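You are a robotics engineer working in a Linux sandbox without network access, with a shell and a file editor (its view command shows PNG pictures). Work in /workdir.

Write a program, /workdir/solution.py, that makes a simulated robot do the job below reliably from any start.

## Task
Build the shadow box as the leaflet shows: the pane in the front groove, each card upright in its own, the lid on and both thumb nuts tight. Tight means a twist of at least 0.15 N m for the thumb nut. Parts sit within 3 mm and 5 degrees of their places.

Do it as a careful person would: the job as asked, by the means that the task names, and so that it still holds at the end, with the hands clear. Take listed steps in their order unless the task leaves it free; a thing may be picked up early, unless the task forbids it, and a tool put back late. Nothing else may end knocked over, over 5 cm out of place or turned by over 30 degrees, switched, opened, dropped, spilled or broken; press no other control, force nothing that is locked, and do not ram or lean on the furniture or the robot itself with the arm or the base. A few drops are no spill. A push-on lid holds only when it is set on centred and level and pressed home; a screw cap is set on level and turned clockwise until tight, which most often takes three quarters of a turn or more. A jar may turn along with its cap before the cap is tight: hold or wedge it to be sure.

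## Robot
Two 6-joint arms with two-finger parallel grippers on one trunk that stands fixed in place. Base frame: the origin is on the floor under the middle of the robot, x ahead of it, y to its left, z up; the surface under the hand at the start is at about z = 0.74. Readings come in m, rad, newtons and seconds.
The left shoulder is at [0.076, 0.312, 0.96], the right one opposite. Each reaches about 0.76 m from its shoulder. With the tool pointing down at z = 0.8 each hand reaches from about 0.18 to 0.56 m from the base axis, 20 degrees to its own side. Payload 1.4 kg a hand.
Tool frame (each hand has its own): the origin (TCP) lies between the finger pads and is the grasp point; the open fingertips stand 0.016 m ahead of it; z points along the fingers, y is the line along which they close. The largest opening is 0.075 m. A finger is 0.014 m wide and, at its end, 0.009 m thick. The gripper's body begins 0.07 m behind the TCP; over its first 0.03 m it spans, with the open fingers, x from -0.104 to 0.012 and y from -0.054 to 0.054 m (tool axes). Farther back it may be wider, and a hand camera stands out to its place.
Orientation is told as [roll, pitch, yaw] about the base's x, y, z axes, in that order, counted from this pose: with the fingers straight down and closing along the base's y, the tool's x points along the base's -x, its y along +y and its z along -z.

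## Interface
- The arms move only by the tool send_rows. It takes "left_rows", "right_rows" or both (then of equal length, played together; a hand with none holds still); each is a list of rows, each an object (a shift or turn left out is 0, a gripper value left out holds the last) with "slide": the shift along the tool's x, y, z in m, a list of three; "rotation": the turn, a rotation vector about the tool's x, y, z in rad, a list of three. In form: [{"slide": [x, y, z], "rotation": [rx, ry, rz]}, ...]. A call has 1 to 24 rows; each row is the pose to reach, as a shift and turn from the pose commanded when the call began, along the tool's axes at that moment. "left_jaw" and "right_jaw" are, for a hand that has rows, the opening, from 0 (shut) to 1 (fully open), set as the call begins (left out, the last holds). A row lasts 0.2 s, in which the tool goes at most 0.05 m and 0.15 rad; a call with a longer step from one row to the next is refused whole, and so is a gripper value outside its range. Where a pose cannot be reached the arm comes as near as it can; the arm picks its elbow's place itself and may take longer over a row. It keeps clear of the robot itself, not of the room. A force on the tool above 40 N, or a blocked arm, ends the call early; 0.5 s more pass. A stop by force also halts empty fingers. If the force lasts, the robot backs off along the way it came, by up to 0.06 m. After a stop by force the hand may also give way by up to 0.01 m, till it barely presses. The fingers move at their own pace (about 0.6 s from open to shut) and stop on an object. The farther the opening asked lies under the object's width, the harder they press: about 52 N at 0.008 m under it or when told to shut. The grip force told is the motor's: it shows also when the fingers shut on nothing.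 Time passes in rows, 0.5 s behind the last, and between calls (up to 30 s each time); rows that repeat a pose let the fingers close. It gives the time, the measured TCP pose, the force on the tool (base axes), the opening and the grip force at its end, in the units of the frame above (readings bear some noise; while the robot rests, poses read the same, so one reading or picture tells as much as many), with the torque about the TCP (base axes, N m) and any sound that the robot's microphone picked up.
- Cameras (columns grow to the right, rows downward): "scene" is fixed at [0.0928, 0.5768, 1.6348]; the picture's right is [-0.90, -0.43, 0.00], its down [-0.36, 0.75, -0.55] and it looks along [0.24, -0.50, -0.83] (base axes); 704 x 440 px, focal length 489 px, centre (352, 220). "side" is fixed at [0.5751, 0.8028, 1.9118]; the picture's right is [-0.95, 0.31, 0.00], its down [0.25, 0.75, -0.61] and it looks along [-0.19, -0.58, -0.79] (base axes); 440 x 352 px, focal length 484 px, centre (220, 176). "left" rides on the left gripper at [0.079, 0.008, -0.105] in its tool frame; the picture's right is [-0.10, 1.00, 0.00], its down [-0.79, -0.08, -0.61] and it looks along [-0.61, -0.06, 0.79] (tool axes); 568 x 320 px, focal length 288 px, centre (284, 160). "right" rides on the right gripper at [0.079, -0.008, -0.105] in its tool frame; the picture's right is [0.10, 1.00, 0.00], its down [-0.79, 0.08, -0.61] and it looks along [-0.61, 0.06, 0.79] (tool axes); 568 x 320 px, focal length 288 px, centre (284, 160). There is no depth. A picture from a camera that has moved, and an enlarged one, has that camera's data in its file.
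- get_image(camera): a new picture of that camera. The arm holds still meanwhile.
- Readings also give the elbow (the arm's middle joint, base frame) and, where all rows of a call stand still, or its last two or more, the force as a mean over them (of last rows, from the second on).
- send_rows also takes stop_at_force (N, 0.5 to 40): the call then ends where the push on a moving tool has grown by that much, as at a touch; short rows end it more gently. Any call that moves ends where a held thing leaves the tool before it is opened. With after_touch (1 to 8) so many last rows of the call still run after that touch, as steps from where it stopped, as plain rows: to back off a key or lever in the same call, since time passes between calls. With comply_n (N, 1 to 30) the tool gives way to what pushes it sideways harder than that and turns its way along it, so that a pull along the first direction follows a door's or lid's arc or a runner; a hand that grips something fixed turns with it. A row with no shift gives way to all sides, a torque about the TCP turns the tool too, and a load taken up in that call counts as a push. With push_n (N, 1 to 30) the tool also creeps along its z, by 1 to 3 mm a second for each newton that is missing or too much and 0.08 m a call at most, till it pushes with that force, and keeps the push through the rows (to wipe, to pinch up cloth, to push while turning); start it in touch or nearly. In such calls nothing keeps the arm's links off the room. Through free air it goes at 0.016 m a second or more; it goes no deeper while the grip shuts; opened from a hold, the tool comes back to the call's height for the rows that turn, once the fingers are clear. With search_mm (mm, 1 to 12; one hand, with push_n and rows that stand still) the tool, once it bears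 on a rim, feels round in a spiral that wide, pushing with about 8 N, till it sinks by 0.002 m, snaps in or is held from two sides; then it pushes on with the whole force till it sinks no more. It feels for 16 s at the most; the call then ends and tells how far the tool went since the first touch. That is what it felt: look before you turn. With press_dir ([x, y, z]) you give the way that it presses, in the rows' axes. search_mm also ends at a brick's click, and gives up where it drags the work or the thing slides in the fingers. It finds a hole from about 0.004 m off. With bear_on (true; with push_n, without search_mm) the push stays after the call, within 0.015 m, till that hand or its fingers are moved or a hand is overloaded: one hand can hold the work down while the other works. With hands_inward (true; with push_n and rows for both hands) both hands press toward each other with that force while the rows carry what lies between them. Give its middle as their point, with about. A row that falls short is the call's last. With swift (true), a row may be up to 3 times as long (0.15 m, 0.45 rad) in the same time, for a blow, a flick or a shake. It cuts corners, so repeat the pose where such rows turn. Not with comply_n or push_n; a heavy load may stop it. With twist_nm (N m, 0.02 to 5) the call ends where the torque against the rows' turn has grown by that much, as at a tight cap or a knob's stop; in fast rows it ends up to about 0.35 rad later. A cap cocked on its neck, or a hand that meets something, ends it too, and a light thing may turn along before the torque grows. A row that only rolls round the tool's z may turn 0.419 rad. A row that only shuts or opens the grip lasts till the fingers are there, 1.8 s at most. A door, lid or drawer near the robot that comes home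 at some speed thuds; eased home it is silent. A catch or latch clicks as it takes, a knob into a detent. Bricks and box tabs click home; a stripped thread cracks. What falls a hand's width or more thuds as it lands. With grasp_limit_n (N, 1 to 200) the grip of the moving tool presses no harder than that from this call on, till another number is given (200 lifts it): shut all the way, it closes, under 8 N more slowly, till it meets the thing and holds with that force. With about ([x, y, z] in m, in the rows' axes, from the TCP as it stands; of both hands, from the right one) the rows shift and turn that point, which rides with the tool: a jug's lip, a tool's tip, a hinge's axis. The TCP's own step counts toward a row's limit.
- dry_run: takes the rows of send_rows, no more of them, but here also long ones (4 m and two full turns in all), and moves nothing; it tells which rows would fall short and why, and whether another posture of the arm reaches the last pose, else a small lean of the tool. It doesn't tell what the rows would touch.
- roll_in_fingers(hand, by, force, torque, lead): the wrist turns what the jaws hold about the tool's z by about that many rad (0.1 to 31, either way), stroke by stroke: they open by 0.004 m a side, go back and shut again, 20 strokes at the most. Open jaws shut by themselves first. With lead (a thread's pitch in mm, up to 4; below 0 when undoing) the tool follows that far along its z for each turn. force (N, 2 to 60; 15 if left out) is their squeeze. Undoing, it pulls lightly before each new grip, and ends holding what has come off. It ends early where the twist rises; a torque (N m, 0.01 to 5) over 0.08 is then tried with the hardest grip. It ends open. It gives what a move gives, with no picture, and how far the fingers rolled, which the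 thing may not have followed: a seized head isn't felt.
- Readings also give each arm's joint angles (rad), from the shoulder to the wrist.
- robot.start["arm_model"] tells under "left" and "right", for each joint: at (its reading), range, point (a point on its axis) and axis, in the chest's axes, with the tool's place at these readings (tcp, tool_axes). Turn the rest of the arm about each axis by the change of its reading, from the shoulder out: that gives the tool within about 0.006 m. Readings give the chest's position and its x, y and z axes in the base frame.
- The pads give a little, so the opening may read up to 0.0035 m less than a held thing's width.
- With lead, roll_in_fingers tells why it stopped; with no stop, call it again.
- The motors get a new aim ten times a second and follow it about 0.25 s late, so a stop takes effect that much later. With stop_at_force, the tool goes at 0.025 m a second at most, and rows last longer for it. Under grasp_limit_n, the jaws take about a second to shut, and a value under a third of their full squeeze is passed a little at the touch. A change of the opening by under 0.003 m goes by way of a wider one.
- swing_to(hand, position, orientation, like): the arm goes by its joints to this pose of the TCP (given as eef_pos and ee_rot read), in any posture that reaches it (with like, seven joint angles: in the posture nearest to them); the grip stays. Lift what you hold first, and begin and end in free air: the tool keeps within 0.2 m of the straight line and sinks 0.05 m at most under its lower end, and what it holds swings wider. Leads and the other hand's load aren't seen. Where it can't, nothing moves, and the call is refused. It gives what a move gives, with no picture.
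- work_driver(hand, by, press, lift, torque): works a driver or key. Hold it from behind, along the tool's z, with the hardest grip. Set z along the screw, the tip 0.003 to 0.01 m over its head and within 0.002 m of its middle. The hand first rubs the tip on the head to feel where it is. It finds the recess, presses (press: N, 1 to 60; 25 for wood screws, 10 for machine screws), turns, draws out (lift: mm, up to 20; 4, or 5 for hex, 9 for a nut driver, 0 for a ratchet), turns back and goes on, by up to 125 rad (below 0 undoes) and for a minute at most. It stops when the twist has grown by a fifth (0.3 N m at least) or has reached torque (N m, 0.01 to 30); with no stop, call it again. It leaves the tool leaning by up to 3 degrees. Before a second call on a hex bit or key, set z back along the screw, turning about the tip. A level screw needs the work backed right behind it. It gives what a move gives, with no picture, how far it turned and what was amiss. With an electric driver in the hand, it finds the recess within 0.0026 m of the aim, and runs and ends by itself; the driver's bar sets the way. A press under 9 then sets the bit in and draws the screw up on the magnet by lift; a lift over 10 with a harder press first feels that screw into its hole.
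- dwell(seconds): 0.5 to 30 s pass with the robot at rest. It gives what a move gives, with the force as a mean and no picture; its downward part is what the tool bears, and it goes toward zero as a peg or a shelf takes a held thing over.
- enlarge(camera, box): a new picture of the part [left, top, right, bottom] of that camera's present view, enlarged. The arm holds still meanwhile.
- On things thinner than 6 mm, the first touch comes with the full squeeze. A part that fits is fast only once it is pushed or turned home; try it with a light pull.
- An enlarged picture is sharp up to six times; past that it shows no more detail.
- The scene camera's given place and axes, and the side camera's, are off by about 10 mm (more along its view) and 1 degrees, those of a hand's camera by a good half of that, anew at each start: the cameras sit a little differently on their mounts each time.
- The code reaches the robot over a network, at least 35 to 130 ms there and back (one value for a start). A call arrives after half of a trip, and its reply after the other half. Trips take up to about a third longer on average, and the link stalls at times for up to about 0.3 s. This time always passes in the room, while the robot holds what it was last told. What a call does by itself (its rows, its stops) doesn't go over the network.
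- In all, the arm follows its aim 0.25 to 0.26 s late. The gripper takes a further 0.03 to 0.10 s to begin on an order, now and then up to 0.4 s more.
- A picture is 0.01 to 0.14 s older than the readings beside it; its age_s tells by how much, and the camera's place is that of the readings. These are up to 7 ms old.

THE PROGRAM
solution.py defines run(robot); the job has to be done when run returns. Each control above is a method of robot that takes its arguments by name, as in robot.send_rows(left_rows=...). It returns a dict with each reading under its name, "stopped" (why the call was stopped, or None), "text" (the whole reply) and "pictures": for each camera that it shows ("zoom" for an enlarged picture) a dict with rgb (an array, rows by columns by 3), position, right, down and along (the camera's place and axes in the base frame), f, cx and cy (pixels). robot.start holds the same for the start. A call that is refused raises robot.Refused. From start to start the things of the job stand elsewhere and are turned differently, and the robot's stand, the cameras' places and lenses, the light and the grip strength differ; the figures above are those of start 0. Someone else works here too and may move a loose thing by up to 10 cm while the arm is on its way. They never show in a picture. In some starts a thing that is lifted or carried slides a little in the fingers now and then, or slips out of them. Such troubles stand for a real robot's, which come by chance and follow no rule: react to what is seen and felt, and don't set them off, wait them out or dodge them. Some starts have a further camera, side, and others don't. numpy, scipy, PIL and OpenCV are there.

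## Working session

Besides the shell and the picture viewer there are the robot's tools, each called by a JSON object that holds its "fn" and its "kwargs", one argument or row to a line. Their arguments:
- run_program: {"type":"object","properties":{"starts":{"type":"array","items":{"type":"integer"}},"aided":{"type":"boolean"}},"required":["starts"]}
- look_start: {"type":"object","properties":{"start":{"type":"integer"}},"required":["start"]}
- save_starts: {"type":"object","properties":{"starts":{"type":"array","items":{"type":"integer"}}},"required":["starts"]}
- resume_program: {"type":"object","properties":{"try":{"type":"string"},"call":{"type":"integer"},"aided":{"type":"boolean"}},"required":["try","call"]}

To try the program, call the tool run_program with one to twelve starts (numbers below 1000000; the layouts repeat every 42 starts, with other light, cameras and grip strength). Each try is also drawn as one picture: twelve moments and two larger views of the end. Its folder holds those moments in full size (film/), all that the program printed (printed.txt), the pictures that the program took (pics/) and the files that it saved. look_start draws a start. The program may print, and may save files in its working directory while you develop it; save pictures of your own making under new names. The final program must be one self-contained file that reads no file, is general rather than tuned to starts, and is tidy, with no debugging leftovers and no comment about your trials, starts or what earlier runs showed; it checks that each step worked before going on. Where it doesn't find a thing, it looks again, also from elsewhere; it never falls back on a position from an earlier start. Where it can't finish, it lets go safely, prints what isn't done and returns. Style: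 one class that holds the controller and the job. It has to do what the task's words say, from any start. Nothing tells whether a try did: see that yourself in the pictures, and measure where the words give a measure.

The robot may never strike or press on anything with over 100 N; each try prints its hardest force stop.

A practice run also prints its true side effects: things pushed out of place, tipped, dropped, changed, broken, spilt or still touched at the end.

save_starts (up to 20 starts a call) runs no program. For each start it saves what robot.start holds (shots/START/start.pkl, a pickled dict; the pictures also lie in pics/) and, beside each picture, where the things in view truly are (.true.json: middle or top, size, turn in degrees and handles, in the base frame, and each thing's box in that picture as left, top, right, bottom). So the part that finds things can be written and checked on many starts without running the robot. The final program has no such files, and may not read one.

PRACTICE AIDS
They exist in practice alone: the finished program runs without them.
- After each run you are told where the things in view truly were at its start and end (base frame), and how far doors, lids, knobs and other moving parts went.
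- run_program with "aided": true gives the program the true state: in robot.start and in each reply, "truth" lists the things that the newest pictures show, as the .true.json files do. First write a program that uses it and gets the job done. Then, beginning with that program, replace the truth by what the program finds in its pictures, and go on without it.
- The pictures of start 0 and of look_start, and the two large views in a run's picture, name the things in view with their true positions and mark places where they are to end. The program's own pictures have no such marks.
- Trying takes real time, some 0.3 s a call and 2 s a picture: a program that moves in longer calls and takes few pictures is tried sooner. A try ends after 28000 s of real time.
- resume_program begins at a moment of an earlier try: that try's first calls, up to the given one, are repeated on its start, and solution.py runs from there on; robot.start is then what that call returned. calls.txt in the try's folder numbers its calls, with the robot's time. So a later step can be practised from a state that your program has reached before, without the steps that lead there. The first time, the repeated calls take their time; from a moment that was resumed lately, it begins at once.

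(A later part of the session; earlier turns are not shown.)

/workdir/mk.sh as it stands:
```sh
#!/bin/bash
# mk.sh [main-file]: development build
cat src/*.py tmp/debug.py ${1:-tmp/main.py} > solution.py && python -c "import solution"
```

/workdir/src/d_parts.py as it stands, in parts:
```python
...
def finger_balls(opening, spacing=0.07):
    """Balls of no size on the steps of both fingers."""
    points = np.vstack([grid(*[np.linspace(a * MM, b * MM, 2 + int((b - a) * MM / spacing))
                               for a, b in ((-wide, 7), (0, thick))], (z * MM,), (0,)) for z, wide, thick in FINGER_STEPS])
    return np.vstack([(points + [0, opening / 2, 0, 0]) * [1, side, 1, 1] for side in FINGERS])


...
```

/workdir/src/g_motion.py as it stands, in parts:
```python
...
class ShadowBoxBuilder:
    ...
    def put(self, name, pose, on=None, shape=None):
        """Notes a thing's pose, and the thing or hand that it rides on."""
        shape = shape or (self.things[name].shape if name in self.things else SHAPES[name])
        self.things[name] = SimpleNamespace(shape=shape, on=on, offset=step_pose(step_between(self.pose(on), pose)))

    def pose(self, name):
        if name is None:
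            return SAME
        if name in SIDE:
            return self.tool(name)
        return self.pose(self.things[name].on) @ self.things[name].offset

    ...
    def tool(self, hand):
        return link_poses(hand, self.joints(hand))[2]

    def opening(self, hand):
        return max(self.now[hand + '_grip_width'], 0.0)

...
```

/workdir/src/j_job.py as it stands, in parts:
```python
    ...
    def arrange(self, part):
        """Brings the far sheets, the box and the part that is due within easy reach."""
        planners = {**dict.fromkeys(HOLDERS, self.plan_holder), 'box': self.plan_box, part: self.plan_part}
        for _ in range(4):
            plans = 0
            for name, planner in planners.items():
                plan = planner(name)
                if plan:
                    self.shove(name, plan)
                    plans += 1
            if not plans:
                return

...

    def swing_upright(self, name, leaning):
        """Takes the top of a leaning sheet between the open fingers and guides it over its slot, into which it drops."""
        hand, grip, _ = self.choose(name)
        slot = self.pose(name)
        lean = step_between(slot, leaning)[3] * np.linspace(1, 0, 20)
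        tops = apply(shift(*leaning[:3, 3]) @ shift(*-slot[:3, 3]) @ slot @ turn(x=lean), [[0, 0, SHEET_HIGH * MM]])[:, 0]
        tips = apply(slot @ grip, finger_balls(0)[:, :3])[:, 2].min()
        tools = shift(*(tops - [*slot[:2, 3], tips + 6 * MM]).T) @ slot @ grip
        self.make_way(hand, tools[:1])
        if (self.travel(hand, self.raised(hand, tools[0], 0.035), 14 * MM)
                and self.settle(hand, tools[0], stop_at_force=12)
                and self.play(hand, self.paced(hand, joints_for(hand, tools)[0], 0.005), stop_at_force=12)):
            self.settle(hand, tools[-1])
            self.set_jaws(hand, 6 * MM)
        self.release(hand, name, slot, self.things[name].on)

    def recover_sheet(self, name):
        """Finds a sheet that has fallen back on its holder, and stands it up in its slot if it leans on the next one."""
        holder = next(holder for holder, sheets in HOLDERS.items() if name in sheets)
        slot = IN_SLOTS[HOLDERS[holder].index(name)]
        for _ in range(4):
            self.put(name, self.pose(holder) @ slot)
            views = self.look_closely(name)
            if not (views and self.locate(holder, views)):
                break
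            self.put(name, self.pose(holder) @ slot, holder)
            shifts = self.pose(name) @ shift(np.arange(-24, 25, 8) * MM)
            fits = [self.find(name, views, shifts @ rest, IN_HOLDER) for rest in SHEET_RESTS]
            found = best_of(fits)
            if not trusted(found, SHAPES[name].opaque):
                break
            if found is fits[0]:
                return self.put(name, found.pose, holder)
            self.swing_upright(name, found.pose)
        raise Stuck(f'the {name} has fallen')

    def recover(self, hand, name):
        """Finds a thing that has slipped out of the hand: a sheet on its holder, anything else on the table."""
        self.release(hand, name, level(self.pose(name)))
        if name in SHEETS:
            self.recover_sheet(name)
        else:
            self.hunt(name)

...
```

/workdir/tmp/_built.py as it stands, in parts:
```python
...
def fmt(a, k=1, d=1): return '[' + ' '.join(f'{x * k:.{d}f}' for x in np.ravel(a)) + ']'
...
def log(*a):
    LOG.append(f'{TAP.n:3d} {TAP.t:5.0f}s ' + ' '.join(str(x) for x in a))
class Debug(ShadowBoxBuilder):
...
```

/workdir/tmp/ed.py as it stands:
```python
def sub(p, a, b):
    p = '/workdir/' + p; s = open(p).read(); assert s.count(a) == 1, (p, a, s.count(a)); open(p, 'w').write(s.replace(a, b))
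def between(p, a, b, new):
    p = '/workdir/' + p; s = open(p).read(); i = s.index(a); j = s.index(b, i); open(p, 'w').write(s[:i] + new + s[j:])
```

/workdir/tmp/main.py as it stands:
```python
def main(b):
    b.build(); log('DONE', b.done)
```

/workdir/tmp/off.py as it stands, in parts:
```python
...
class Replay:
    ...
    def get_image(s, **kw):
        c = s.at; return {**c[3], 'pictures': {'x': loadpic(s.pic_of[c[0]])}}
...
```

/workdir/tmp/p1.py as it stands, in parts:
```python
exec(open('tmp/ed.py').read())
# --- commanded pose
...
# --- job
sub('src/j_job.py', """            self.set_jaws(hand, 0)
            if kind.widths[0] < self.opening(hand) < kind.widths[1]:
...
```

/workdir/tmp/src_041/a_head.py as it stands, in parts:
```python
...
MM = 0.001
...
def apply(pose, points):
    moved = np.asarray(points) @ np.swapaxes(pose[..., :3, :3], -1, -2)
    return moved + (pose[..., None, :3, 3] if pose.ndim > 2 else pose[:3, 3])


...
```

```bash
cd /workdir && cut -c1-200 runs/043_start393/log.txt; ls runs/043_start393/*.jpg
```

```text
 70   140s     slide l [0.0 0.0 2.5] left [-0.3 0.0 -0.3][-0.1 -0.0 0.1] F [-4.5 -0.2 -0.3] w 15.8
 71   144s     travel l [0.561 0.280 0.901] left [0.3 1.4 1.5] room 0.16 free 42 w 75.0
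 73   145s   find village holder [73] share 0.50 n 553 [-0.5 -0.3 1.8][0.1 0.0 0.3] 0.3s
 73   145s   find backing [73] share 0.03 n 6 [21.7 0.0 -0.1][0.3 0.0 -0.0] 0.2s
 73   145s   find backing [73] share 0.93 n 169 [-0.5 0.9 20.7][31.6 0.2 -0.1] 0.2s
 73   145s   find backing [73] share 0.04 n 10 [25.4 1.2 21.4][-32.0 0.1 -0.4] 0.3s
 74   148s     travel l [0.535 0.210 0.897] left [-1.0 -1.9 1.5] room 0.47 free 34 w 14.0
 75   150s     slide l [-1.0 -1.9 -33.5] left [1.8 -1.7 1.6][0.0 -0.2 0.3] F [-0.4 -0.1 0.8] w 14.0
 76   151s     slide l [-1.7 0.0 -2.4] left [-0.9 -1.6 0.1][0.1 -0.2 0.1] F [3.4 1.2 0.2] w 14.0
 77   152s     slide l [-1.4 -1.0 0.6] left [-0.9 -1.6 0.1][0.1 -0.2 0.1] F [2.5 0.3 0.3] w 14.0
 78   153s     slide l [-1.4 -1.0 0.6] left [-1.6 -0.4 -1.8][-0.0 -0.2 0.0] F [1.0 0.5 -0.9] w 14.0
 80   156s     slide l [0.1 0.6 -2.0] left [0.9 -0.5 0.1][0.1 0.0 -0.2] F [-4.9 -0.3 -0.9] w 14.0
 83   160s     slide l [0.0 0.0 20.0] left [0.6 -0.9 0.4][0.2 0.0 -0.2] F [-5.1 0.7 -0.8] w 16.2
 84   165s     travel l [0.560 0.280 0.903] left [-0.9 2.2 0.6] room 0.15 free 43 w 75.0
 86   165s   find village holder [86] share 0.50 n 544 [0.3 -0.7 -0.4][-0.1 0.0 -0.1] 0.4s
 86   165s   find backing [86] share 0.03 n 7 [21.6 0.0 -0.1][0.1 -0.0 0.0] 0.1s
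 86   165s   find backing [86] share 0.92 n 181 [-1.7 0.9 21.4][31.6 0.3 -0.2] 0.2s
 86   165s   find backing [86] share 0.04 n 9 [25.1 1.2 21.4][-32.0 0.1 -0.3] 0.3s
 87   168s     travel l [0.535 0.210 0.897] left [0.7 -2.8 1.5] room 0.46 free 34 w 14.5
 88   170s     slide l [0.7 -2.8 -33.5] left [-0.1 -0.2 2.9][0.1 -0.5 0.3] F [0.1 0.3 -0.2] w 14.5
 89   171s     slide l [0.1 -2.0 -2.1] left [-0.1 0.6 1.6][-0.0 -0.5 0.2] F [0.0 0.0 1.0] w 14.5
 90   172s     slide l [0.8 -1.0 -1.1] left [-1.1 1.1 0.0][0.0 -0.0 0.1] F [3.6 0.5 1.1] w 14.5
 91   173s     slide l [1.2 -0.6 0.7] left [-1.6 1.0 -0.5][0.1 0.0 0.0] F [-0.4 -0.5 0.6] w 14.5
 93   176s     slide l [-1.4 0.7 -1.8] left [1.8 -1.0 -0.1][-0.0 -0.0 -0.1] F [-2.5 0.4 0.2] w 14.5
 94   177s     slide l [-1.2 1.2 -1.1] left [-0.6 1.6 -2.1][-0.5 -0.1 0.4] F [4.9 -0.6 0.0] w 14.5
 95   178s     slide l [1.5 1.2 2.0] left [-0.6 2.1 -1.2][-0.5 -0.1 0.3] F [4.0 -0.5 -0.1] w 14.5
 96   179s     slide l [2.0 0.6 1.3] left [-0.0 0.4 -1.6][-0.1 0.1 -0.1] F [4.4 -0.5 0.9] w 14.5
 99   183s     slide l [-7.1 1.1 45.0] left [1.2 -1.1 3.2][0.4 0.3 -0.1] F [-4.2 -0.3 -0.7] w 16.2
100   188s     travel l [0.560 0.280 0.903] left [-0.1 2.2 1.2] room 0.16 free 42 w 74.7
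102   188s   find village holder [102] share 0.50 n 559 [-0.2 0.1 0.3][0.0 -0.0 0.0] 0.3s
102   188s   find backing [102] share 0.02 n 3 [15.7 0.0 -0.0][0.1 0.0 -0.0] 0.2s
102   188s   find backing [102] share 0.92 n 153 [-0.3 0.9 20.7][31.6 0.1 -0.1] 0.2s
102   188s   find backing [102] share 0.03 n 7 [9.3 1.3 21.4][-32.0 0.0 -0.1] 0.2s
103   191s     travel l [0.535 0.209 0.897] left [-0.4 -2.0 1.4] room 0.47 free 34 w 14.0
104   193s     slide l [-0.4 -2.0 -33.6] left [1.3 -0.2 2.5][0.2 -0.4 0.3] F [0.8 -0.3 1.2] w 14.0
105   194s     slide l [-0.1 -0.8 -2.7] left [0.0 0.1 0.8][-0.0 -0.3 0.3] F [-2.2 0.2 0.3] w 14.0
109   201s     slide l [0.0 0.0 22.5] left [-0.9 0.1 -0.8][0.1 0.2 -0.2] F [3.5 1.3 -0.3] w 16.1
110   205s     travel l [0.560 0.280 0.903] left [-0.4 1.3 1.4] room 0.16 free 42 w 75.1
112   206s   find village holder [112] share 0.57 n 629 [0.4 -0.0 -0.3][0.0 0.1 -0.0] 0.3s
112   206s   find backing [112] share 0.95 n 174 [0.8 0.2 0.3][0.1 -0.0 0.1] 0.2s
112   206s   find backing [112] share 0.07 n 13 [6.6 -0.6 20.8][32.0 -0.1 0.4] 0.1s
112   206s   find backing [112] share 0.15 n 33 [25.5 -0.7 20.9][-32.0 -0.1 -0.0] 0.2s
113   206s RECOVERED [{'name': 'backing card', 'centre': [0.585, 0.187, 0.796], 'size': [0.14, 0.003, 0.1], 'yaw': -83.0, 'tilt': 0, 'foot_top_z': [0.746, 0.846]}]
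113   206s end real 48s cpu 19s
runs/043_start393/f073_backing.jpg
runs/043_start393/f073_villageholder.jpg
runs/043_start393/f086_backing.jpg
runs/043_start393/f086_villageholder.jpg
runs/043_start393/f102_backing.jpg
runs/043_start393/f102_villageholder.jpg
runs/043_start393/f112_backing.jpg
runs/043_start393/f112_villageholder.jpg
```

```bash
cd /workdir && cat > tmp/m_r.py <<'E'
RESUME = ('042_start393', 68)
def spy(b, name):
    old = Debug.play
    def play(self, hand, *a, **kw):
        r = old(self, hand, *a, **kw)
        if self.opening(hand) < 0.02:
            TAP.get_image(camera='scene'); t = [t for t in TAP.truth if name in t['name']]
            log('      spy', t and (t[0]['centre'], t[0]['tilt'], t[0]['foot_top_z']), 'tip', fmt(apply(self.tool(hand), finger_balls(0)[:, :3])[:, 2].min(), 1e3), 'tcp', fmt(self.tool(hand)[:3, 3], 1e3), f'w {self.opening(hand)*1e3:.1f}')
        return r
    Debug.play = play
def main(b):
    spy(b, 'backing')
    b.recover('left', 'backing')
    TAP.get_image(camera='scene'); log('RECOVERED', [t for t in TAP.truth if 'backing' in t['name']])
E
./mk.sh tmp/m_r.py
```

```text
(no output)
```

{"fn": "resume_program", "kwargs": {
  "try": "042_start393",
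  "call": 68,
  "aided": true
}}

```text
start 393: the program ran to its end; ended at 218 s after 82 calls; force stops 0; side effects: none; picture: runs/044_start393/film.png
truly, at the start (base frame, m): box frame middle [0.441, -0.037, 0.808], turned -5.0 degrees; front pane middle [0.484, -0.225, 0.796], turned -118.0 degrees; snow card middle [0.49, 0.177, 0.796], turned -83.0 degrees; fir card middle [0.526, -0.247, 0.796], turned -118.0 degrees; village card middle [0.442, 0.171, 0.796], turned -83.0 degrees; hill card middle [0.569, -0.27, 0.796], turned -118.0 degrees; mountain card middle [0.538, 0.183, 0.796], turned -83.0 degrees; sky card middle [0.611, -0.292, 0.796], turned -118.0 degrees; backing card middle [0.585, 0.189, 0.796], turned -83.0 degrees; frame lid middle [0.338, 0.205, 0.753], turned -93.0 degrees; thumb nut middle [0.292, -0.17, 0.747], turned 74.0 degrees; thumb nut middle [0.37, -0.315, 0.747], turned -38.0 degrees; ribbon reel middle [0.385, 0.505, 0.749], turned -80.0 degrees; red mailer right inner wall middle [0.393, 0.635, 0.741], turned to -0.0 degrees (shut 90.0, open 0.0); red mailer right wall top middle [0.393, 0.665, 0.741], turned to -0.0 degrees (shut 90.0, open 0.0); red mailer right front ear middle [0.315, 0.704, 0.741], turned to -0.0 degrees (shut 90.0, open 0.0)
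truly, at the end (base frame, m): box frame middle [0.345, -0.067, 0.808], turned -17.0 degrees; front pane middle [0.484, -0.225, 0.796], turned -118.0 degrees; snow card middle [0.49, 0.177, 0.796], turned -83.0 degrees; fir card middle [0.526, -0.247, 0.796], turned -118.0 degrees; village card middle [0.442, 0.171, 0.796], turned -83.0 degrees; hill card middle [0.569, -0.27, 0.796], turned -118.0 degrees; mountain card middle [0.536, 0.183, 0.796], turned -83.0 degrees; sky card middle [0.611, -0.292, 0.796], turned -118.0 degrees; backing card middle [0.56, 0.186, 0.809], turned -83.0 degrees; frame lid middle [0.338, 0.205, 0.753], turned -93.0 degrees; thumb nut middle [0.292, -0.17, 0.747], turned 74.0 degrees; thumb nut middle [0.37, -0.315, 0.747], turned -38.0 degrees; card holder middle [0.514, 0.18, 0.754], turned -83.0 degrees; shadow box leaflet middle [0.767, -0.107, 0.873], turned -91.0 degrees; card holder middle [0.548, -0.259, 0.754], turned -118.0 degrees; ribbon reel middle [0.385, 0.505, 0.749], turned -80.0 degrees
truly, parts that move: red mailer right inner wall turns from 90 (shut) to 0 (open) degrees: -0 at the start, -0 to -0 on the way, -0 at the end; red mailer right wall top turns from 90 (shut) to 0 (open) degrees: -0 at the start, -0 to -0 on the way, -0 at the end; red mailer right front ear turns from 90 (shut) to 0 (open) degrees: -0 at the start, -0 to -0 on the way, -0 at the end
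Traceback (most recent call last):
  File "solution.py", line 1972, in run
    main(b)
    ~~~~^^^
  File "solution.py", line 1989, in main
    b.recover('left', 'backing')
    ~~~~~~~~~^^^^^^^^^^^^^^^^^^^
  File "solution.py", line 1803, in recover
    self.recover_sheet(name)
    ~~~~~~~~~~~~~~~~~~^^^^^^
  File "solution.py", line 1797, in recover_sheet
    raise Stuck(f'the {name} has fallen')
<run_path>.Stuck: the backing has fallen
```

```bash
cd /workdir && grep "spy\|RECOV\|Stuck" runs/044_start393/log.txt | cut -c1-200
```

```text
 70   139s       spy ([0.56, 0.186, 0.809], 32, [0.766, 0.853]) tip [874.9] tcp [587.7 216.4 891.5] w 15.8
 72   140s       spy ([0.56, 0.186, 0.809], 32, [0.766, 0.853]) tip [877.8] tcp [588.9 216.4 894.4] w 15.8
 77   147s       spy ([0.56, 0.186, 0.809], 32, [0.766, 0.853]) tip [879.1] tcp [535.9 211.4 895.8] w 13.9
 79   149s       spy ([0.56, 0.186, 0.809], 32, [0.766, 0.853]) tip [847.5] tcp [536.5 210.4 864.1] w 13.9
 81   150s       spy ([0.56, 0.186, 0.809], 32, [0.766, 0.853]) tip [845.0] tcp [535.9 209.7 861.5] w 13.9
 83   153s       spy ([0.56, 0.186, 0.809], 32, [0.766, 0.853]) tip [861.1] tcp [586.5 217.1 877.6] w 13.9
 85   155s       spy ([0.56, 0.186, 0.809], 32, [0.766, 0.853]) tip [861.5] tcp [587.3 216.1 878.0] w 6.0
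 87   157s       spy ([0.56, 0.186, 0.809], 32, [0.766, 0.853]) tip [861.3] tcp [587.3 216.4 877.8] w 15.9
 89   158s       spy ([0.56, 0.186, 0.809], 32, [0.766, 0.853]) tip [901.1] tcp [582.1 217.5 917.7] w 15.9
 94   165s       spy ([0.56, 0.186, 0.809], 32, [0.766, 0.853]) tip [879.0] tcp [533.0 210.8 895.7] w 13.3
 96   168s       spy ([0.56, 0.186, 0.809], 32, [0.766, 0.853]) tip [846.4] tcp [534.7 210.3 863.1] w 13.3
 98   168s       spy ([0.56, 0.186, 0.809], 32, [0.766, 0.853]) tip [845.0] tcp [534.0 210.3 861.6] w 13.3
100   172s       spy ([0.56, 0.186, 0.809], 32, [0.766, 0.853]) tip [860.0] tcp [586.6 217.7 876.5] w 13.3
102   173s       spy ([0.56, 0.186, 0.809], 32, [0.766, 0.853]) tip [859.5] tcp [587.1 217.8 876.1] w 5.3
104   175s       spy ([0.56, 0.186, 0.809], 32, [0.766, 0.853]) tip [859.5] tcp [587.1 217.8 876.1] w 16.0
106   176s       spy ([0.56, 0.186, 0.809], 32, [0.766, 0.853]) tip [905.9] tcp [580.4 218.3 922.4] w 16.0
111   184s       spy ([0.56, 0.186, 0.809], 32, [0.766, 0.853]) tip [878.2] tcp [536.4 212.6 894.9] w 14.2
113   186s       spy ([0.56, 0.186, 0.809], 32, [0.766, 0.853]) tip [847.2] tcp [533.3 210.8 863.9] w 14.2
115   187s       spy ([0.56, 0.186, 0.809], 32, [0.766, 0.853]) tip [845.8] tcp [533.5 210.8 862.5] w 14.2
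117   188s       spy ([0.56, 0.186, 0.809], 32, [0.766, 0.853]) tip [843.5] tcp [534.2 209.1 860.1] w 14.2
119   189s       spy ([0.56, 0.186, 0.809], 32, [0.766, 0.853]) tip [845.0] tcp [535.7 209.1 861.5] w 14.2
121   192s       spy ([0.56, 0.186, 0.809], 32, [0.766, 0.853]) tip [860.6] tcp [588.5 216.4 877.2] w 14.2
123   193s       spy ([0.56, 0.186, 0.809], 32, [0.766, 0.853]) tip [859.6] tcp [587.9 217.4 876.2] w 14.2
125   194s       spy ([0.56, 0.186, 0.809], 32, [0.766, 0.853]) tip [856.3] tcp [586.1 217.5 872.9] w 6.2
127   196s       spy ([0.56, 0.186, 0.809], 32, [0.766, 0.853]) tip [857.1] tcp [586.1 216.4 873.7] w 16.1
129   197s       spy ([0.56, 0.186, 0.809], 32, [0.766, 0.853]) tip [900.1] tcp [580.2 216.2 916.7] w 16.1
134   205s       spy ([0.56, 0.186, 0.809], 32, [0.766, 0.853]) tip [878.5] tcp [536.0 211.7 895.1] w 14.6
136   207s       spy ([0.56, 0.186, 0.809], 32, [0.766, 0.853]) tip [847.5] tcp [535.6 211.3 864.1] w 14.6
138   208s       spy ([0.56, 0.186, 0.809], 32, [0.766, 0.853]) tip [846.3] tcp [535.4 211.0 862.9] w 14.6
140   209s       spy ([0.56, 0.186, 0.809], 32, [0.766, 0.853]) tip [845.4] tcp [535.6 210.0 862.0] w 14.6
142   212s       spy ([0.56, 0.186, 0.809], 32, [0.766, 0.853]) tip [860.6] tcp [587.4 215.3 877.1] w 14.6
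144   213s       spy ([0.56, 0.186, 0.809], 32, [0.766, 0.853]) tip [858.6] tcp [586.3 216.4 875.2] w 14.6
146   214s       spy ([0.56, 0.186, 0.809], 32, [0.766, 0.853]) tip [860.3] tcp [587.3 217.0 876.8] w 6.9
148   216s       spy ([0.56, 0.186, 0.809], 32, [0.766, 0.853]) tip [860.3] tcp [587.3 217.0 876.8] w 15.8
150   218s       spy ([0.56, 0.186, 0.809], 32, [0.766, 0.853]) tip [897.5] tcp [582.8 217.6 914.1] w 15.8
    raise Stuck(f'the {name} has fallen')
<run_path>.Stuck: the backing has fallen
```

```bash
cd /workdir && python - <<'E'
exec(open('tmp/ed.py').read())
sub('src/j_job.py','def swing_upright(self, name, leaning):','def swing_upright(self, name, leaning, depth):')
sub('src/j_job.py','tips + 6 * MM]','tips + depth]')
sub('src/j_job.py','''        for _ in range(4):
            self.put(name, self.pose(holder) @ slot)''','''        for depth in (10, 12, 14, 16):
            self.put(name, self.pose(holder) @ slot)''')
sub('src/j_job.py','self.swing_upright(name, found.pose)','self.swing_upright(name, found.pose, depth * MM)')
E
./mk.sh tmp/m_lean.py
```

```text
(no output)
```

{"fn": "run_program", "kwargs": {
  "starts": [379,383,389,398],
  "aided": true
}}

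```text
start 379: the program ran to its end; ended at 521 s after 350 calls; force stops 0; side effects: none; picture: runs/045_start379/film.png
truly, at the start (base frame, m): box frame middle [0.434, -0.051, 0.808], turned 159.0 degrees; front pane middle [0.318, -0.272, 0.796], turned -94.0 degrees; snow card middle [0.44, 0.175, 0.796], turned -87.0 degrees; fir card middle [0.366, -0.276, 0.796], turned -94.0 degrees; village card middle [0.392, 0.173, 0.796], turned -87.0 degrees; hill card middle [0.414, -0.279, 0.796], turned -94.0 degrees; mountain card middle [0.488, 0.178, 0.796], turned -87.0 degrees; sky card middle [0.462, -0.282, 0.796], turned -94.0 degrees; backing card middle [0.536, 0.18, 0.796], turned -87.0 degrees; frame lid middle [0.236, 0.252, 0.753], turned -97.0 degrees; thumb nut middle [0.248, -0.152, 0.747], turned -2.0 degrees; thumb nut middle [0.252, -0.235, 0.747], turned 62.0 degrees; card holder middle [0.39, -0.277, 0.754], turned -94.0 degrees; card holder middle [0.464, 0.177, 0.754], turned -87.0 degrees
truly, at the end (base frame, m): box frame middle [0.301, -0.02, 0.808], turned -61.0 degrees; front pane middle [0.318, -0.272, 0.796], turned -94.0 degrees; snow card middle [0.439, 0.175, 0.796], turned -87.0 degrees; fir card middle [0.285, -0.029, 0.808], turned -61.0 degrees; village card middle [0.296, -0.023, 0.808], turned -61.0 degrees; hill card middle [0.306, -0.017, 0.808], turned -61.0 degrees; mountain card middle [0.317, -0.011, 0.808], turned -61.0 degrees; sky card middle [0.328, -0.006, 0.808], turned -61.0 degrees; backing card middle [0.338, 0.0, 0.808], turned -61.0 degrees; frame lid middle [0.236, 0.252, 0.753], turned -97.0 degrees; thumb nut middle [0.248, -0.152, 0.747], turned -2.0 degrees; thumb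 nut middle [0.252, -0.235, 0.747], turned 62.0 degrees; card holder middle [0.463, 0.177, 0.754], turned -87.0 degrees; card holder middle [0.39, -0.277, 0.754], turned -94.0 degrees; shadow box leaflet middle [0.699, -0.012, 0.873], turned -95.0 degrees

start 383: the program ran to its end; ended at 583 s after 396 calls; force stops 3, the hardest at 40 N; side effects: none; picture: runs/045_start383/film.png
truly, at the start (base frame, m): box frame middle [0.413, -0.094, 0.808], turned -140.0 degrees; front pane middle [0.484, -0.356, 0.796], turned -67.0 degrees; snow card middle [0.546, 0.093, 0.796], turned -96.0 degrees; fir card middle [0.528, -0.338, 0.796], turned -67.0 degrees; village card middle [0.498, 0.097, 0.796], turned -96.0 degrees; hill card middle [0.573, -0.319, 0.796], turned -67.0 degrees; mountain card middle [0.593, 0.088, 0.796], turned -96.0 degrees; sky card middle [0.617, -0.3, 0.796], turned -67.0 degrees; backing card middle [0.641, 0.083, 0.796], turned -96.0 degrees; frame lid middle [0.382, 0.156, 0.753], turned 93.0 degrees; thumb nut middle [0.347, -0.298, 0.747], turned 48.0 degrees; thumb nut middle [0.307, -0.389, 0.747], turned 126.0 degrees; ribbon reel middle [0.385, 0.455, 0.749], turned -80.0 degrees; red mailer right inner wall middle [0.393, 0.585, 0.741], turned to -0.0 degrees (shut 90.0, open 0.0); red mailer right wall top middle [0.393, 0.615, 0.741], turned to -0.0 degrees (shut 90.0, open 0.0); red mailer right front ear middle [0.315, 0.655, 0.741], turned to -0.0 degrees (shut 90.0, open 0.0)
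truly, at the end (base frame, m): box frame middle [0.379, -0.106, 0.808], turned -148.0 degrees; front pane middle [0.484, -0.355, 0.796], turned -68.0 degrees; snow card middle [0.543, 0.085, 0.796], turned -118.0 degrees; fir card middle [0.37, -0.09, 0.808], turned 32.0 degrees; village card middle [0.376, -0.101, 0.808], turned -148.0 degrees; hill card middle [0.382, -0.111, 0.808], turned 32.0 degrees; mountain card middle [0.389, -0.121, 0.808], turned -148.0 degrees; sky card middle [0.395, -0.13, 0.808], turned 32.0 degrees; backing card middle [0.402, -0.141, 0.808], turned -148.0 degrees; frame lid middle [0.382, 0.156, 0.753], turned 93.0 degrees; thumb nut middle [0.347, -0.298, 0.747], turned 48.0 degrees; thumb nut middle [0.307, -0.389, 0.747], turned 126.0 degrees; card holder middle [0.565, 0.074, 0.754], turned -118.0 degrees; card holder middle [0.551, -0.328, 0.754], turned -68.0 degrees
truly, parts that move: red mailer right inner wall turns from 90 (shut) to 0 (open) degrees: -0 at the start, -0 to -0 on the way, -0 at the end; red mailer right wall top turns from 90 (shut) to 0 (open) degrees: -0 at the start, -0 to -0 on the way, -0 at the end; red mailer right front ear turns from 90 (shut) to 0 (open) degrees: -0 at the start, -0 to -0 on the way, -0 at the end

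start 389: the program ran to its end; ended at 530 s after 326 calls; force stops 0; side effects: none; picture: runs/045_start389/film.png
truly, at the start (base frame, m): box frame middle [0.472, 0.048, 0.808], turned 174.0 degrees; front pane middle [0.395, -0.215, 0.796], turned -64.0 degrees; snow card middle [0.482, 0.246, 0.796], turned -94.0 degrees; fir card middle [0.439, -0.194, 0.796], turned -64.0 degrees; village card middle [0.434, 0.249, 0.796], turned -94.0 degrees; hill card middle [0.482, -0.174, 0.796], turned -64.0 degrees; mountain card middle [0.53, 0.243, 0.796], turned -94.0 degrees; sky card middle [0.525, -0.153, 0.796], turned -64.0 degrees; backing card middle [0.578, 0.24, 0.796], turned -94.0 degrees; frame lid middle [0.285, 0.159, 0.753], turned -83.0 degrees; thumb nut middle [0.311, -0.068, 0.747], turned -23.0 degrees; thumb nut middle [0.246, -0.256, 0.747], turned 83.0 degrees; ribbon reel middle [0.335, 0.555, 0.749], turned -80.0 degrees; red mailer right inner wall middle [0.343, 0.685, 0.741], turned to -0.0 degrees (shut 90.0, open 0.0); card holder middle [0.46, -0.184, 0.754], turned -64.0 degrees; red mailer right wall top middle [0.343, 0.715, 0.741], turned to -0.0 degrees (shut 90.0, open 0.0)
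truly, at the end (base frame, m): box frame middle [0.42, 0.012, 0.808], turned -90.0 degrees; front pane middle [0.395, -0.216, 0.796], turned -64.0 degrees; snow card middle [0.443, 0.244, 0.796], turned -84.0 degrees; fir card middle [0.438, -0.195, 0.796], turned -64.0 degrees; village card middle [0.343, 0.239, 0.766], turned -83.0 degrees; hill card middle [0.426, 0.013, 0.808], turned 90.0 degrees; mountain card middle [0.438, 0.012, 0.808], turned -90.0 degrees; sky card middle [0.45, 0.013, 0.808], turned 89.0 degrees; backing card middle [0.462, 0.012, 0.808], turned -91.0 degrees; frame lid middle [0.285, 0.159, 0.753], turned -83.0 degrees; thumb nut middle [0.311, -0.068, 0.747], turned -23.0 degrees; thumb nut middle [0.246, -0.256, 0.747], turned 83.0 degrees; card holder middle [0.467, 0.246, 0.754], turned -84.0 degrees; card holder middle [0.46, -0.184, 0.754], turned -64.0 degrees; shadow box leaflet middle [0.736, -0.02, 0.873], turned -96.0 degrees; ribbon reel middle [0.335, 0.555, 0.749], turned -80.0 degrees
truly, parts that move: red mailer right inner wall turns from 90 (shut) to 0 (open) degrees: -0 at the start, -0 to -0 on the way, -0 at the end; red mailer right wall top turns from 90 (shut) to 0 (open) degrees: -0 at the start, -0 to -0 on the way, -0 at the end

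start 398: the program ran to its end; ended at 208 s after 112 calls; force stops 0; side effects: sb glow is still touched; picture: runs/045_start398/film.png
truly, at the start (base frame, m): box frame middle [0.425, -0.199, 0.808], turned -167.0 degrees; front pane middle [0.495, -0.405, 0.796], turned -85.0 degrees; snow card middle [0.504, 0.095, 0.796], turned -63.0 degrees; fir card middle [0.542, -0.401, 0.796], turned -85.0 degrees; village card middle [0.461, 0.073, 0.796], turned -63.0 degrees; hill card middle [0.59, -0.397, 0.796], turned -85.0 degrees; mountain card middle [0.546, 0.116, 0.796], turned -63.0 degrees; sky card middle [0.638, -0.392, 0.796], turned -85.0 degrees; backing card middle [0.589, 0.138, 0.796], turned -63.0 degrees; frame lid middle [0.321, 0.097, 0.753], turned -91.0 degrees; thumb nut middle [0.394, -0.354, 0.747], turned 111.0 degrees; thumb nut middle [0.356, -0.424, 0.747], turned 116.0 degrees; ribbon reel middle [0.385, 0.405, 0.749], turned -80.0 degrees; red mailer right inner wall middle [0.393, 0.535, 0.741], turned to -0.0 degrees (shut 90.0, open 0.0); red mailer right wall top middle [0.393, 0.565, 0.741], turned to -0.0 degrees (shut 90.0, open 0.0); red mailer right front ear middle [0.315, 0.605, 0.741], turned to -0.0 degrees (shut 90.0, open 0.0)
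truly, at the end (base frame, m): box frame middle [0.322, -0.124, 0.818], turned 109.0 degrees; front pane middle [0.47, -0.405, 0.796], turned -69.0 degrees; snow card middle [0.34, -0.063, 0.937], turned -106.0 degrees; fir card middle [0.514, -0.388, 0.796], turned -69.0 degrees; village card middle [0.295, -0.049, 0.928], turned -106.0 degrees; hill card middle [0.559, -0.371, 0.796], turned -69.0 degrees; mountain card middle [0.384, -0.078, 0.946], turned -106.0 degrees; sky card middle [0.604, -0.354, 0.796], turned -69.0 degrees; backing card middle [0.376, -0.154, 0.97], turned -93.0 degrees; frame lid middle [0.321, 0.097, 0.753], turned -91.0 degrees; thumb nut middle [0.394, -0.354, 0.747], turned 111.0 degrees; thumb nut middle [0.356, -0.424, 0.747], turned 116.0 degrees; card holder middle [0.373, -0.068, 0.901], turned -106.0 degrees; card holder middle [0.537, -0.379, 0.754], turned -69.0 degrees; shadow box leaflet middle [0.771, -0.065, 0.873], turned -87.0 degrees
truly, parts that move: red mailer right inner wall turns from 90 (shut) to 0 (open) degrees: -0 at the start, -0 to -0 on the way, -0 at the end; red mailer right wall top turns from 90 (shut) to 0 (open) degrees: -0 at the start, -0 to -0 on the way, -0 at the end; red mailer right front ear turns from 90 (shut) to 0 (open) degrees: -0 at the start, -0 to -0 on the way, -0 at the end
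 in lower_sheet
    if not self.centre(hand, name, seat, 105, 2.0):
           ~~~~~~~~~~~^^^^^^^^^^^^^^^^^^^^^^^^^^^^
  File "solution.py", line 1587, in centre
    if not self.align(hand, name) or not close(box, self.pose('box')):
           ~~~~~~~~~~^^^^^^^^^^^^
  File "solution.py", line 1913, in align
    r = super().align(hand, name); k = KINDS[name]
  File "solution.py", line 1527, in align
    views = self.observe(hand, name)
  File "solution.py", line 1505, in observe
    return [near] * seen
           ~~~~~~~^~~~~~
TypeError: can't multiply sequence by non-int of type 'numpy.bool'
```

```bash
cd /workdir && for f in runs/045_start*/log.txt; do echo == $f; grep "DROP\|RECOV\|STUCK\|Error\|find .* share.*\]\[.*\(3[0-4]\.[0-9]\) " $f | sed "s/'size': \[0.14, 0.003, 0.1\], //; s/'name': //" | cut -c1-150; done
```

```text
== runs/045_start379/log.txt
 76   149s DROP [{'backing card', 'centre': [0.535, 0.182, 0.796], 'yaw': -87.0, 'tilt': 0, 'foot_top_z': [0.746, 0.846]}]
 81   156s   find backing [81] share 0.04 n 7 [9.3 0.4 21.1][31.9 0.0 -0.1] 0.1s
 81   156s   find backing [81] share 0.15 n 36 [9.6 0.7 21.1][-32.0 0.1 0.1] 0.1s
 82   156s RECOVERED [{'backing card', 'centre': [0.535, 0.182, 0.796], 'yaw': -87.0, 'tilt': 0, 'foot_top_z': [0.746, 0.846]}]
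123   212s DROP [{'sky card', 'centre': [0.462, -0.281, 0.796], 'yaw': -94.0, 'tilt': 0, 'foot_top_z': [0.746, 0.846]}]
128   220s   find sky [128] share 0.09 n 18 [-9.9 1.6 21.0][32.0 -0.0 -0.1] 0.1s
128   220s   find sky [128] share 0.27 n 39 [15.5 -0.5 21.0][-32.0 0.0 0.2] 0.1s
129   220s RECOVERED [{'sky card', 'centre': [0.462, -0.281, 0.796], 'yaw': -94.0, 'tilt': 0, 'foot_top_z': [0.746, 0.846]}]
175   286s DROP [{'mountain card', 'centre': [0.488, 0.178, 0.796], 'yaw': -87.0, 'tilt': 0, 'foot_top_z': [0.746, 0.846]}]
180   294s   find mountain [180] share 0.09 n 36 [17.1 0.0 21.0][32.0 0.0 -0.2] 0.2s
180   294s   find mountain [180] share 0.04 n 9 [-16.3 -0.5 21.0][-32.0 0.0 0.1] 0.1s
181   294s RECOVERED [{'mountain card', 'centre': [0.488, 0.178, 0.796], 'yaw': -87.0, 'tilt': 0, 'foot_top_z': [0.746, 0.846]}]
223   350s DROP [{'hill card', 'centre': [0.414, -0.278, 0.796], 'yaw': -94.0, 'tilt': 0, 'foot_top_z': [0.746, 0.846]}]
228   357s   find hill [228] share 0.08 n 22 [17.5 2.1 21.2][32.1 0.1 -1.0] 0.2s
228   357s   find hill [228] share 0.03 n 11 [-9.6 -1.0 21.0][-32.0 0.0 -0.1] 0.1s
229   357s RECOVERED [{'hill card', 'centre': [0.414, -0.278, 0.796], 'yaw': -94.0, 'tilt': 0, 'foot_top_z': [0.746, 0.846]}]
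268   413s DROP [{'village card', 'centre': [0.392, 0.174, 0.796], 'yaw': -87.0, 'tilt': 0, 'foot_top_z': [0.746, 0.846]}]
273   420s   find village [273] share 0.09 n 38 [23.6 0.4 20.9][31.7 -0.1 -0.1] 0.2s
273   420s   find village [273] share 0.08 n 29 [-1.3 -0.4 21.2][-31.6 0.2 0.3] 0.2s
274   420s RECOVERED [{'village card', 'centre': [0.392, 0.174, 0.796], 'yaw': -87.0, 'tilt': 0, 'foot_top_z': [0.746, 0.846]}]
315   474s DROP [{'fir card', 'centre': [0.366, -0.276, 0.796], 'yaw': -94.0, 'tilt': 0, 'foot_top_z': [0.746, 0.846]}]
320   481s   find fir [320] share 0.06 n 18 [10.0 1.7 21.3][31.1 -0.1 0.9] 0.1s
320   481s   find fir [320] share 0.05 n 21 [10.0 -0.7 20.8][-31.9 0.1 -0.1] 0.2s
321   481s RECOVERED [{'fir card', 'centre': [0.366, -0.276, 0.796], 'yaw': -94.0, 'tilt': 0, 'foot_top_z': [0.746, 0.846]}]
== runs/045_start383/log.txt
 87   169s DROP [{'backing card', 'centre': [0.625, 0.045, 0.796], 'yaw': -118.0, 'tilt': 0, 'foot_top_z': [0.746, 0.846]}]
 92   176s   find backing [92] share 0.04 n 10 [-19.5 -0.0 21.1][31.8 -0.1 0.3] 0.2s
 92   176s   find backing [92] share 0.17 n 32 [23.5 -0.8 20.8][-31.9 0.1 -0.3] 0.2s
 93   176s RECOVERED [{'backing card', 'centre': [0.625, 0.045, 0.796], 'yaw': -118.0, 'tilt': 0, 'foot_top_z': [0.746, 0.846]}]
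157   269s DROP [{'sky card', 'centre': [0.62, -0.298, 0.796], 'yaw': -67.0, 'tilt': 0, 'foot_top_z': [0.746, 0.846]}]
162   278s   find sky [162] share 0.12 n 26 [8.5 1.9 21.1][31.9 -0.1 0.4] 0.2s
162   278s   find sky [162] share 0.24 n 35 [-21.5 -0.4 21.1][-32.0 -0.0 -0.2] 0.2s
163   278s RECOVERED [{'sky card', 'centre': [0.62, -0.298, 0.796], 'yaw': -67.0, 'tilt': 0, 'foot_top_z': [0.746, 0.846]}]
211   346s DROP [{'mountain card', 'centre': [0.584, 0.06, 0.796], 'yaw': -118.0, 'tilt': 0, 'foot_top_z': [0.746, 0.846]}]
216   353s   find mountain [216] share 0.03 n 9 [23.8 -0.8 20.7][32.0 0.0 -0.1] 0.2s
216   353s   find mountain [216] share 0.09 n 32 [-25.6 -0.6 20.8][-31.6 -0.1 -0.1] 0.2s
217   353s RECOVERED [{'mountain card', 'centre': [0.584, 0.06, 0.796], 'yaw': -118.0, 'tilt': 0, 'foot_top_z': [0.746, 0.846]}]
309   472s DROP [{'village card', 'centre': [0.502, 0.107, 0.796], 'yaw': -118.0, 'tilt': 2, 'foot_top_z': [0.746, 0.846]}]
314   480s   find village [314] share 0.11 n 43 [-6.5 0.7 20.6][31.9 -0.1 0.2] 0.2s
315   480s RECOVERED [{'village card', 'centre': [0.501, 0.106, 0.796], 'yaw': -118.0, 'tilt': 0, 'foot_top_z': [0.746, 0.846]}]
363   540s DROP [{'fir card', 'centre': [0.529, -0.336, 0.796], 'yaw': -68.0, 'tilt': 0, 'foot_top_z': [0.746, 0.846]}]
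368   547s   find fir [368] share 0.04 n 15 [11.3 2.0 20.9][32.0 0.1 0.3] 0.2s
368   547s   find fir [368] share 0.13 n 47 [11.7 -0.5 21.0][-32.0 0.0 0.0] 0.1s
369   547s RECOVERED [{'fir card', 'centre': [0.529, -0.336, 0.796], 'yaw': -68.0, 'tilt': 0, 'foot_top_z': [0.746, 0.846]}]
== runs/045_start389/log.txt
 90   166s DROP [{'backing card', 'centre': [0.514, 0.251, 0.809], 'yaw': -84.0, 'tilt': 32, 'foot_top_z': [0.766, 0.853]}]
 95   174s   find backing [95] share 0.80 n 189 [-4.5 0.8 22.0][31.4 0.3 -0.0] 0.2s
 95   174s   find backing [95] share 0.01 n 2 [23.9 0.2 21.1][-32.0 0.0 -0.1] 0.2s
105   193s   find backing [105] share 0.09 n 18 [9.3 -1.1 20.7][32.1 -0.0 0.2] 0.1s
105   193s   find backing [105] share 0.16 n 37 [23.9 -1.1 20.6][-31.9 0.1 0.4] 0.2s
106   193s RECOVERED [{'backing card', 'centre': [0.539, 0.252, 0.796], 'yaw': -84.0, 'tilt': 0, 'foot_top_z': [0.746, 0.846]}]
151   264s DROP [{'sky card', 'centre': [0.502, -0.164, 0.809], 'yaw': -64.0, 'tilt': 32, 'foot_top_z': [0.766, 0.853]}]
156   272s   find sky [156] share 0.84 n 135 [-0.1 0.7 20.7][31.4 0.0 0.1] 0.1s
156   272s   find sky [156] share 0.01 n 2 [9.6 0.1 21.0][-32.0 0.0 0.0] 0.2s
167   291s   find sky [167] share 0.08 n 18 [9.2 1.1 21.1][32.0 -0.1 0.1] 0.2s
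167   291s   find sky [167] share 0.24 n 33 [-5.5 -0.6 21.1][-32.0 -0.0 0.2] 0.2s
168   291s RECOVERED [{'sky card', 'centre': [0.526, -0.154, 0.796], 'yaw': -64.0, 'tilt': 0, 'foot_top_z': [0.746, 0.846]}]
214   362s DROP [{'mountain card', 'centre': [0.491, 0.248, 0.796], 'yaw': -84.0, 'tilt': 0, 'foot_top_z': [0.746, 0.846]}]
219   370s   find mountain [219] share 0.10 n 35 [6.9 0.6 20.8][32.0 0.1 -0.4] 0.2s
219   370s   find mountain [219] share 0.01 n 3 [-7.8 -0.9 21.1][-32.0 -0.0 -0.3] 0.2s
220   370s RECOVERED [{'mountain card', 'centre': [0.491, 0.248, 0.796], 'yaw': -84.0, 'tilt': 0, 'foot_top_z': [0.746, 0.846]}]
262   432s DROP [{'hill card', 'centre': [0.482, -0.174, 0.796], 'yaw': -64.0, 'tilt': 0, 'foot_top_z': [0.746, 0.846]}]
267   439s   find hill [267] share 0.07 n 23 [15.8 2.1 21.2][31.9 0.1 -1.2] 0.2s
267   439s   find hill [267] share 0.06 n 19 [-16.0 -0.7 20.9][-31.9 -0.0 -0.0] 0.2s
268   439s RECOVERED [{'hill card', 'centre': [0.482, -0.174, 0.796], 'yaw': -64.0, 'tilt': 0, 'foot_top_z': [0.746, 0.846]}]
310   505s DROP [{'village card', 'centre': [0.425, 0.244, 0.812], 'yaw': -84.0, 'tilt': 30, 'foot_top_z': [0.768, 0.856]}]
315   512s   find village [315] share 0.00 n 0 [8.0 0.0 21.0][32.0 -0.0 0.0] 0.2s
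326   530s   find village [326] share 0.13 n 45 [24.7 -1.4 20.8][32.1 -0.0 1.9] 0.2s
326   530s   find village [326] share 0.00 n 0 [-17.1 0.0 21.0][-32.0 0.0 0.0] 0.2s
326   530s STUCK the village has fallen
== runs/045_start398/log.txt
 90   173s DROP [{'backing card', 'centre': [0.589, 0.141, 0.796], 'yaw': -63.0, 'tilt': 2, 'foot_top_z': [0.746, 0.846]}]
 95   181s   find backing [95] share 0.12 n 29 [13.5 0.7 21.1][32.0 0.0 -0.2] 0.1s
 95   181s   find backing [95] share 0.15 n 28 [-4.5 -3.0 21.3][-31.9 -0.0 -0.9] 0.2s
 96   181s RECOVERED [{'backing card', 'centre': [0.589, 0.141, 0.796], 'yaw': -63.0, 'tilt': 2, 'foot_top_z': [0.746, 0.846]}]
TypeError: can't multiply sequence by non-int of type 'numpy.bool'
```

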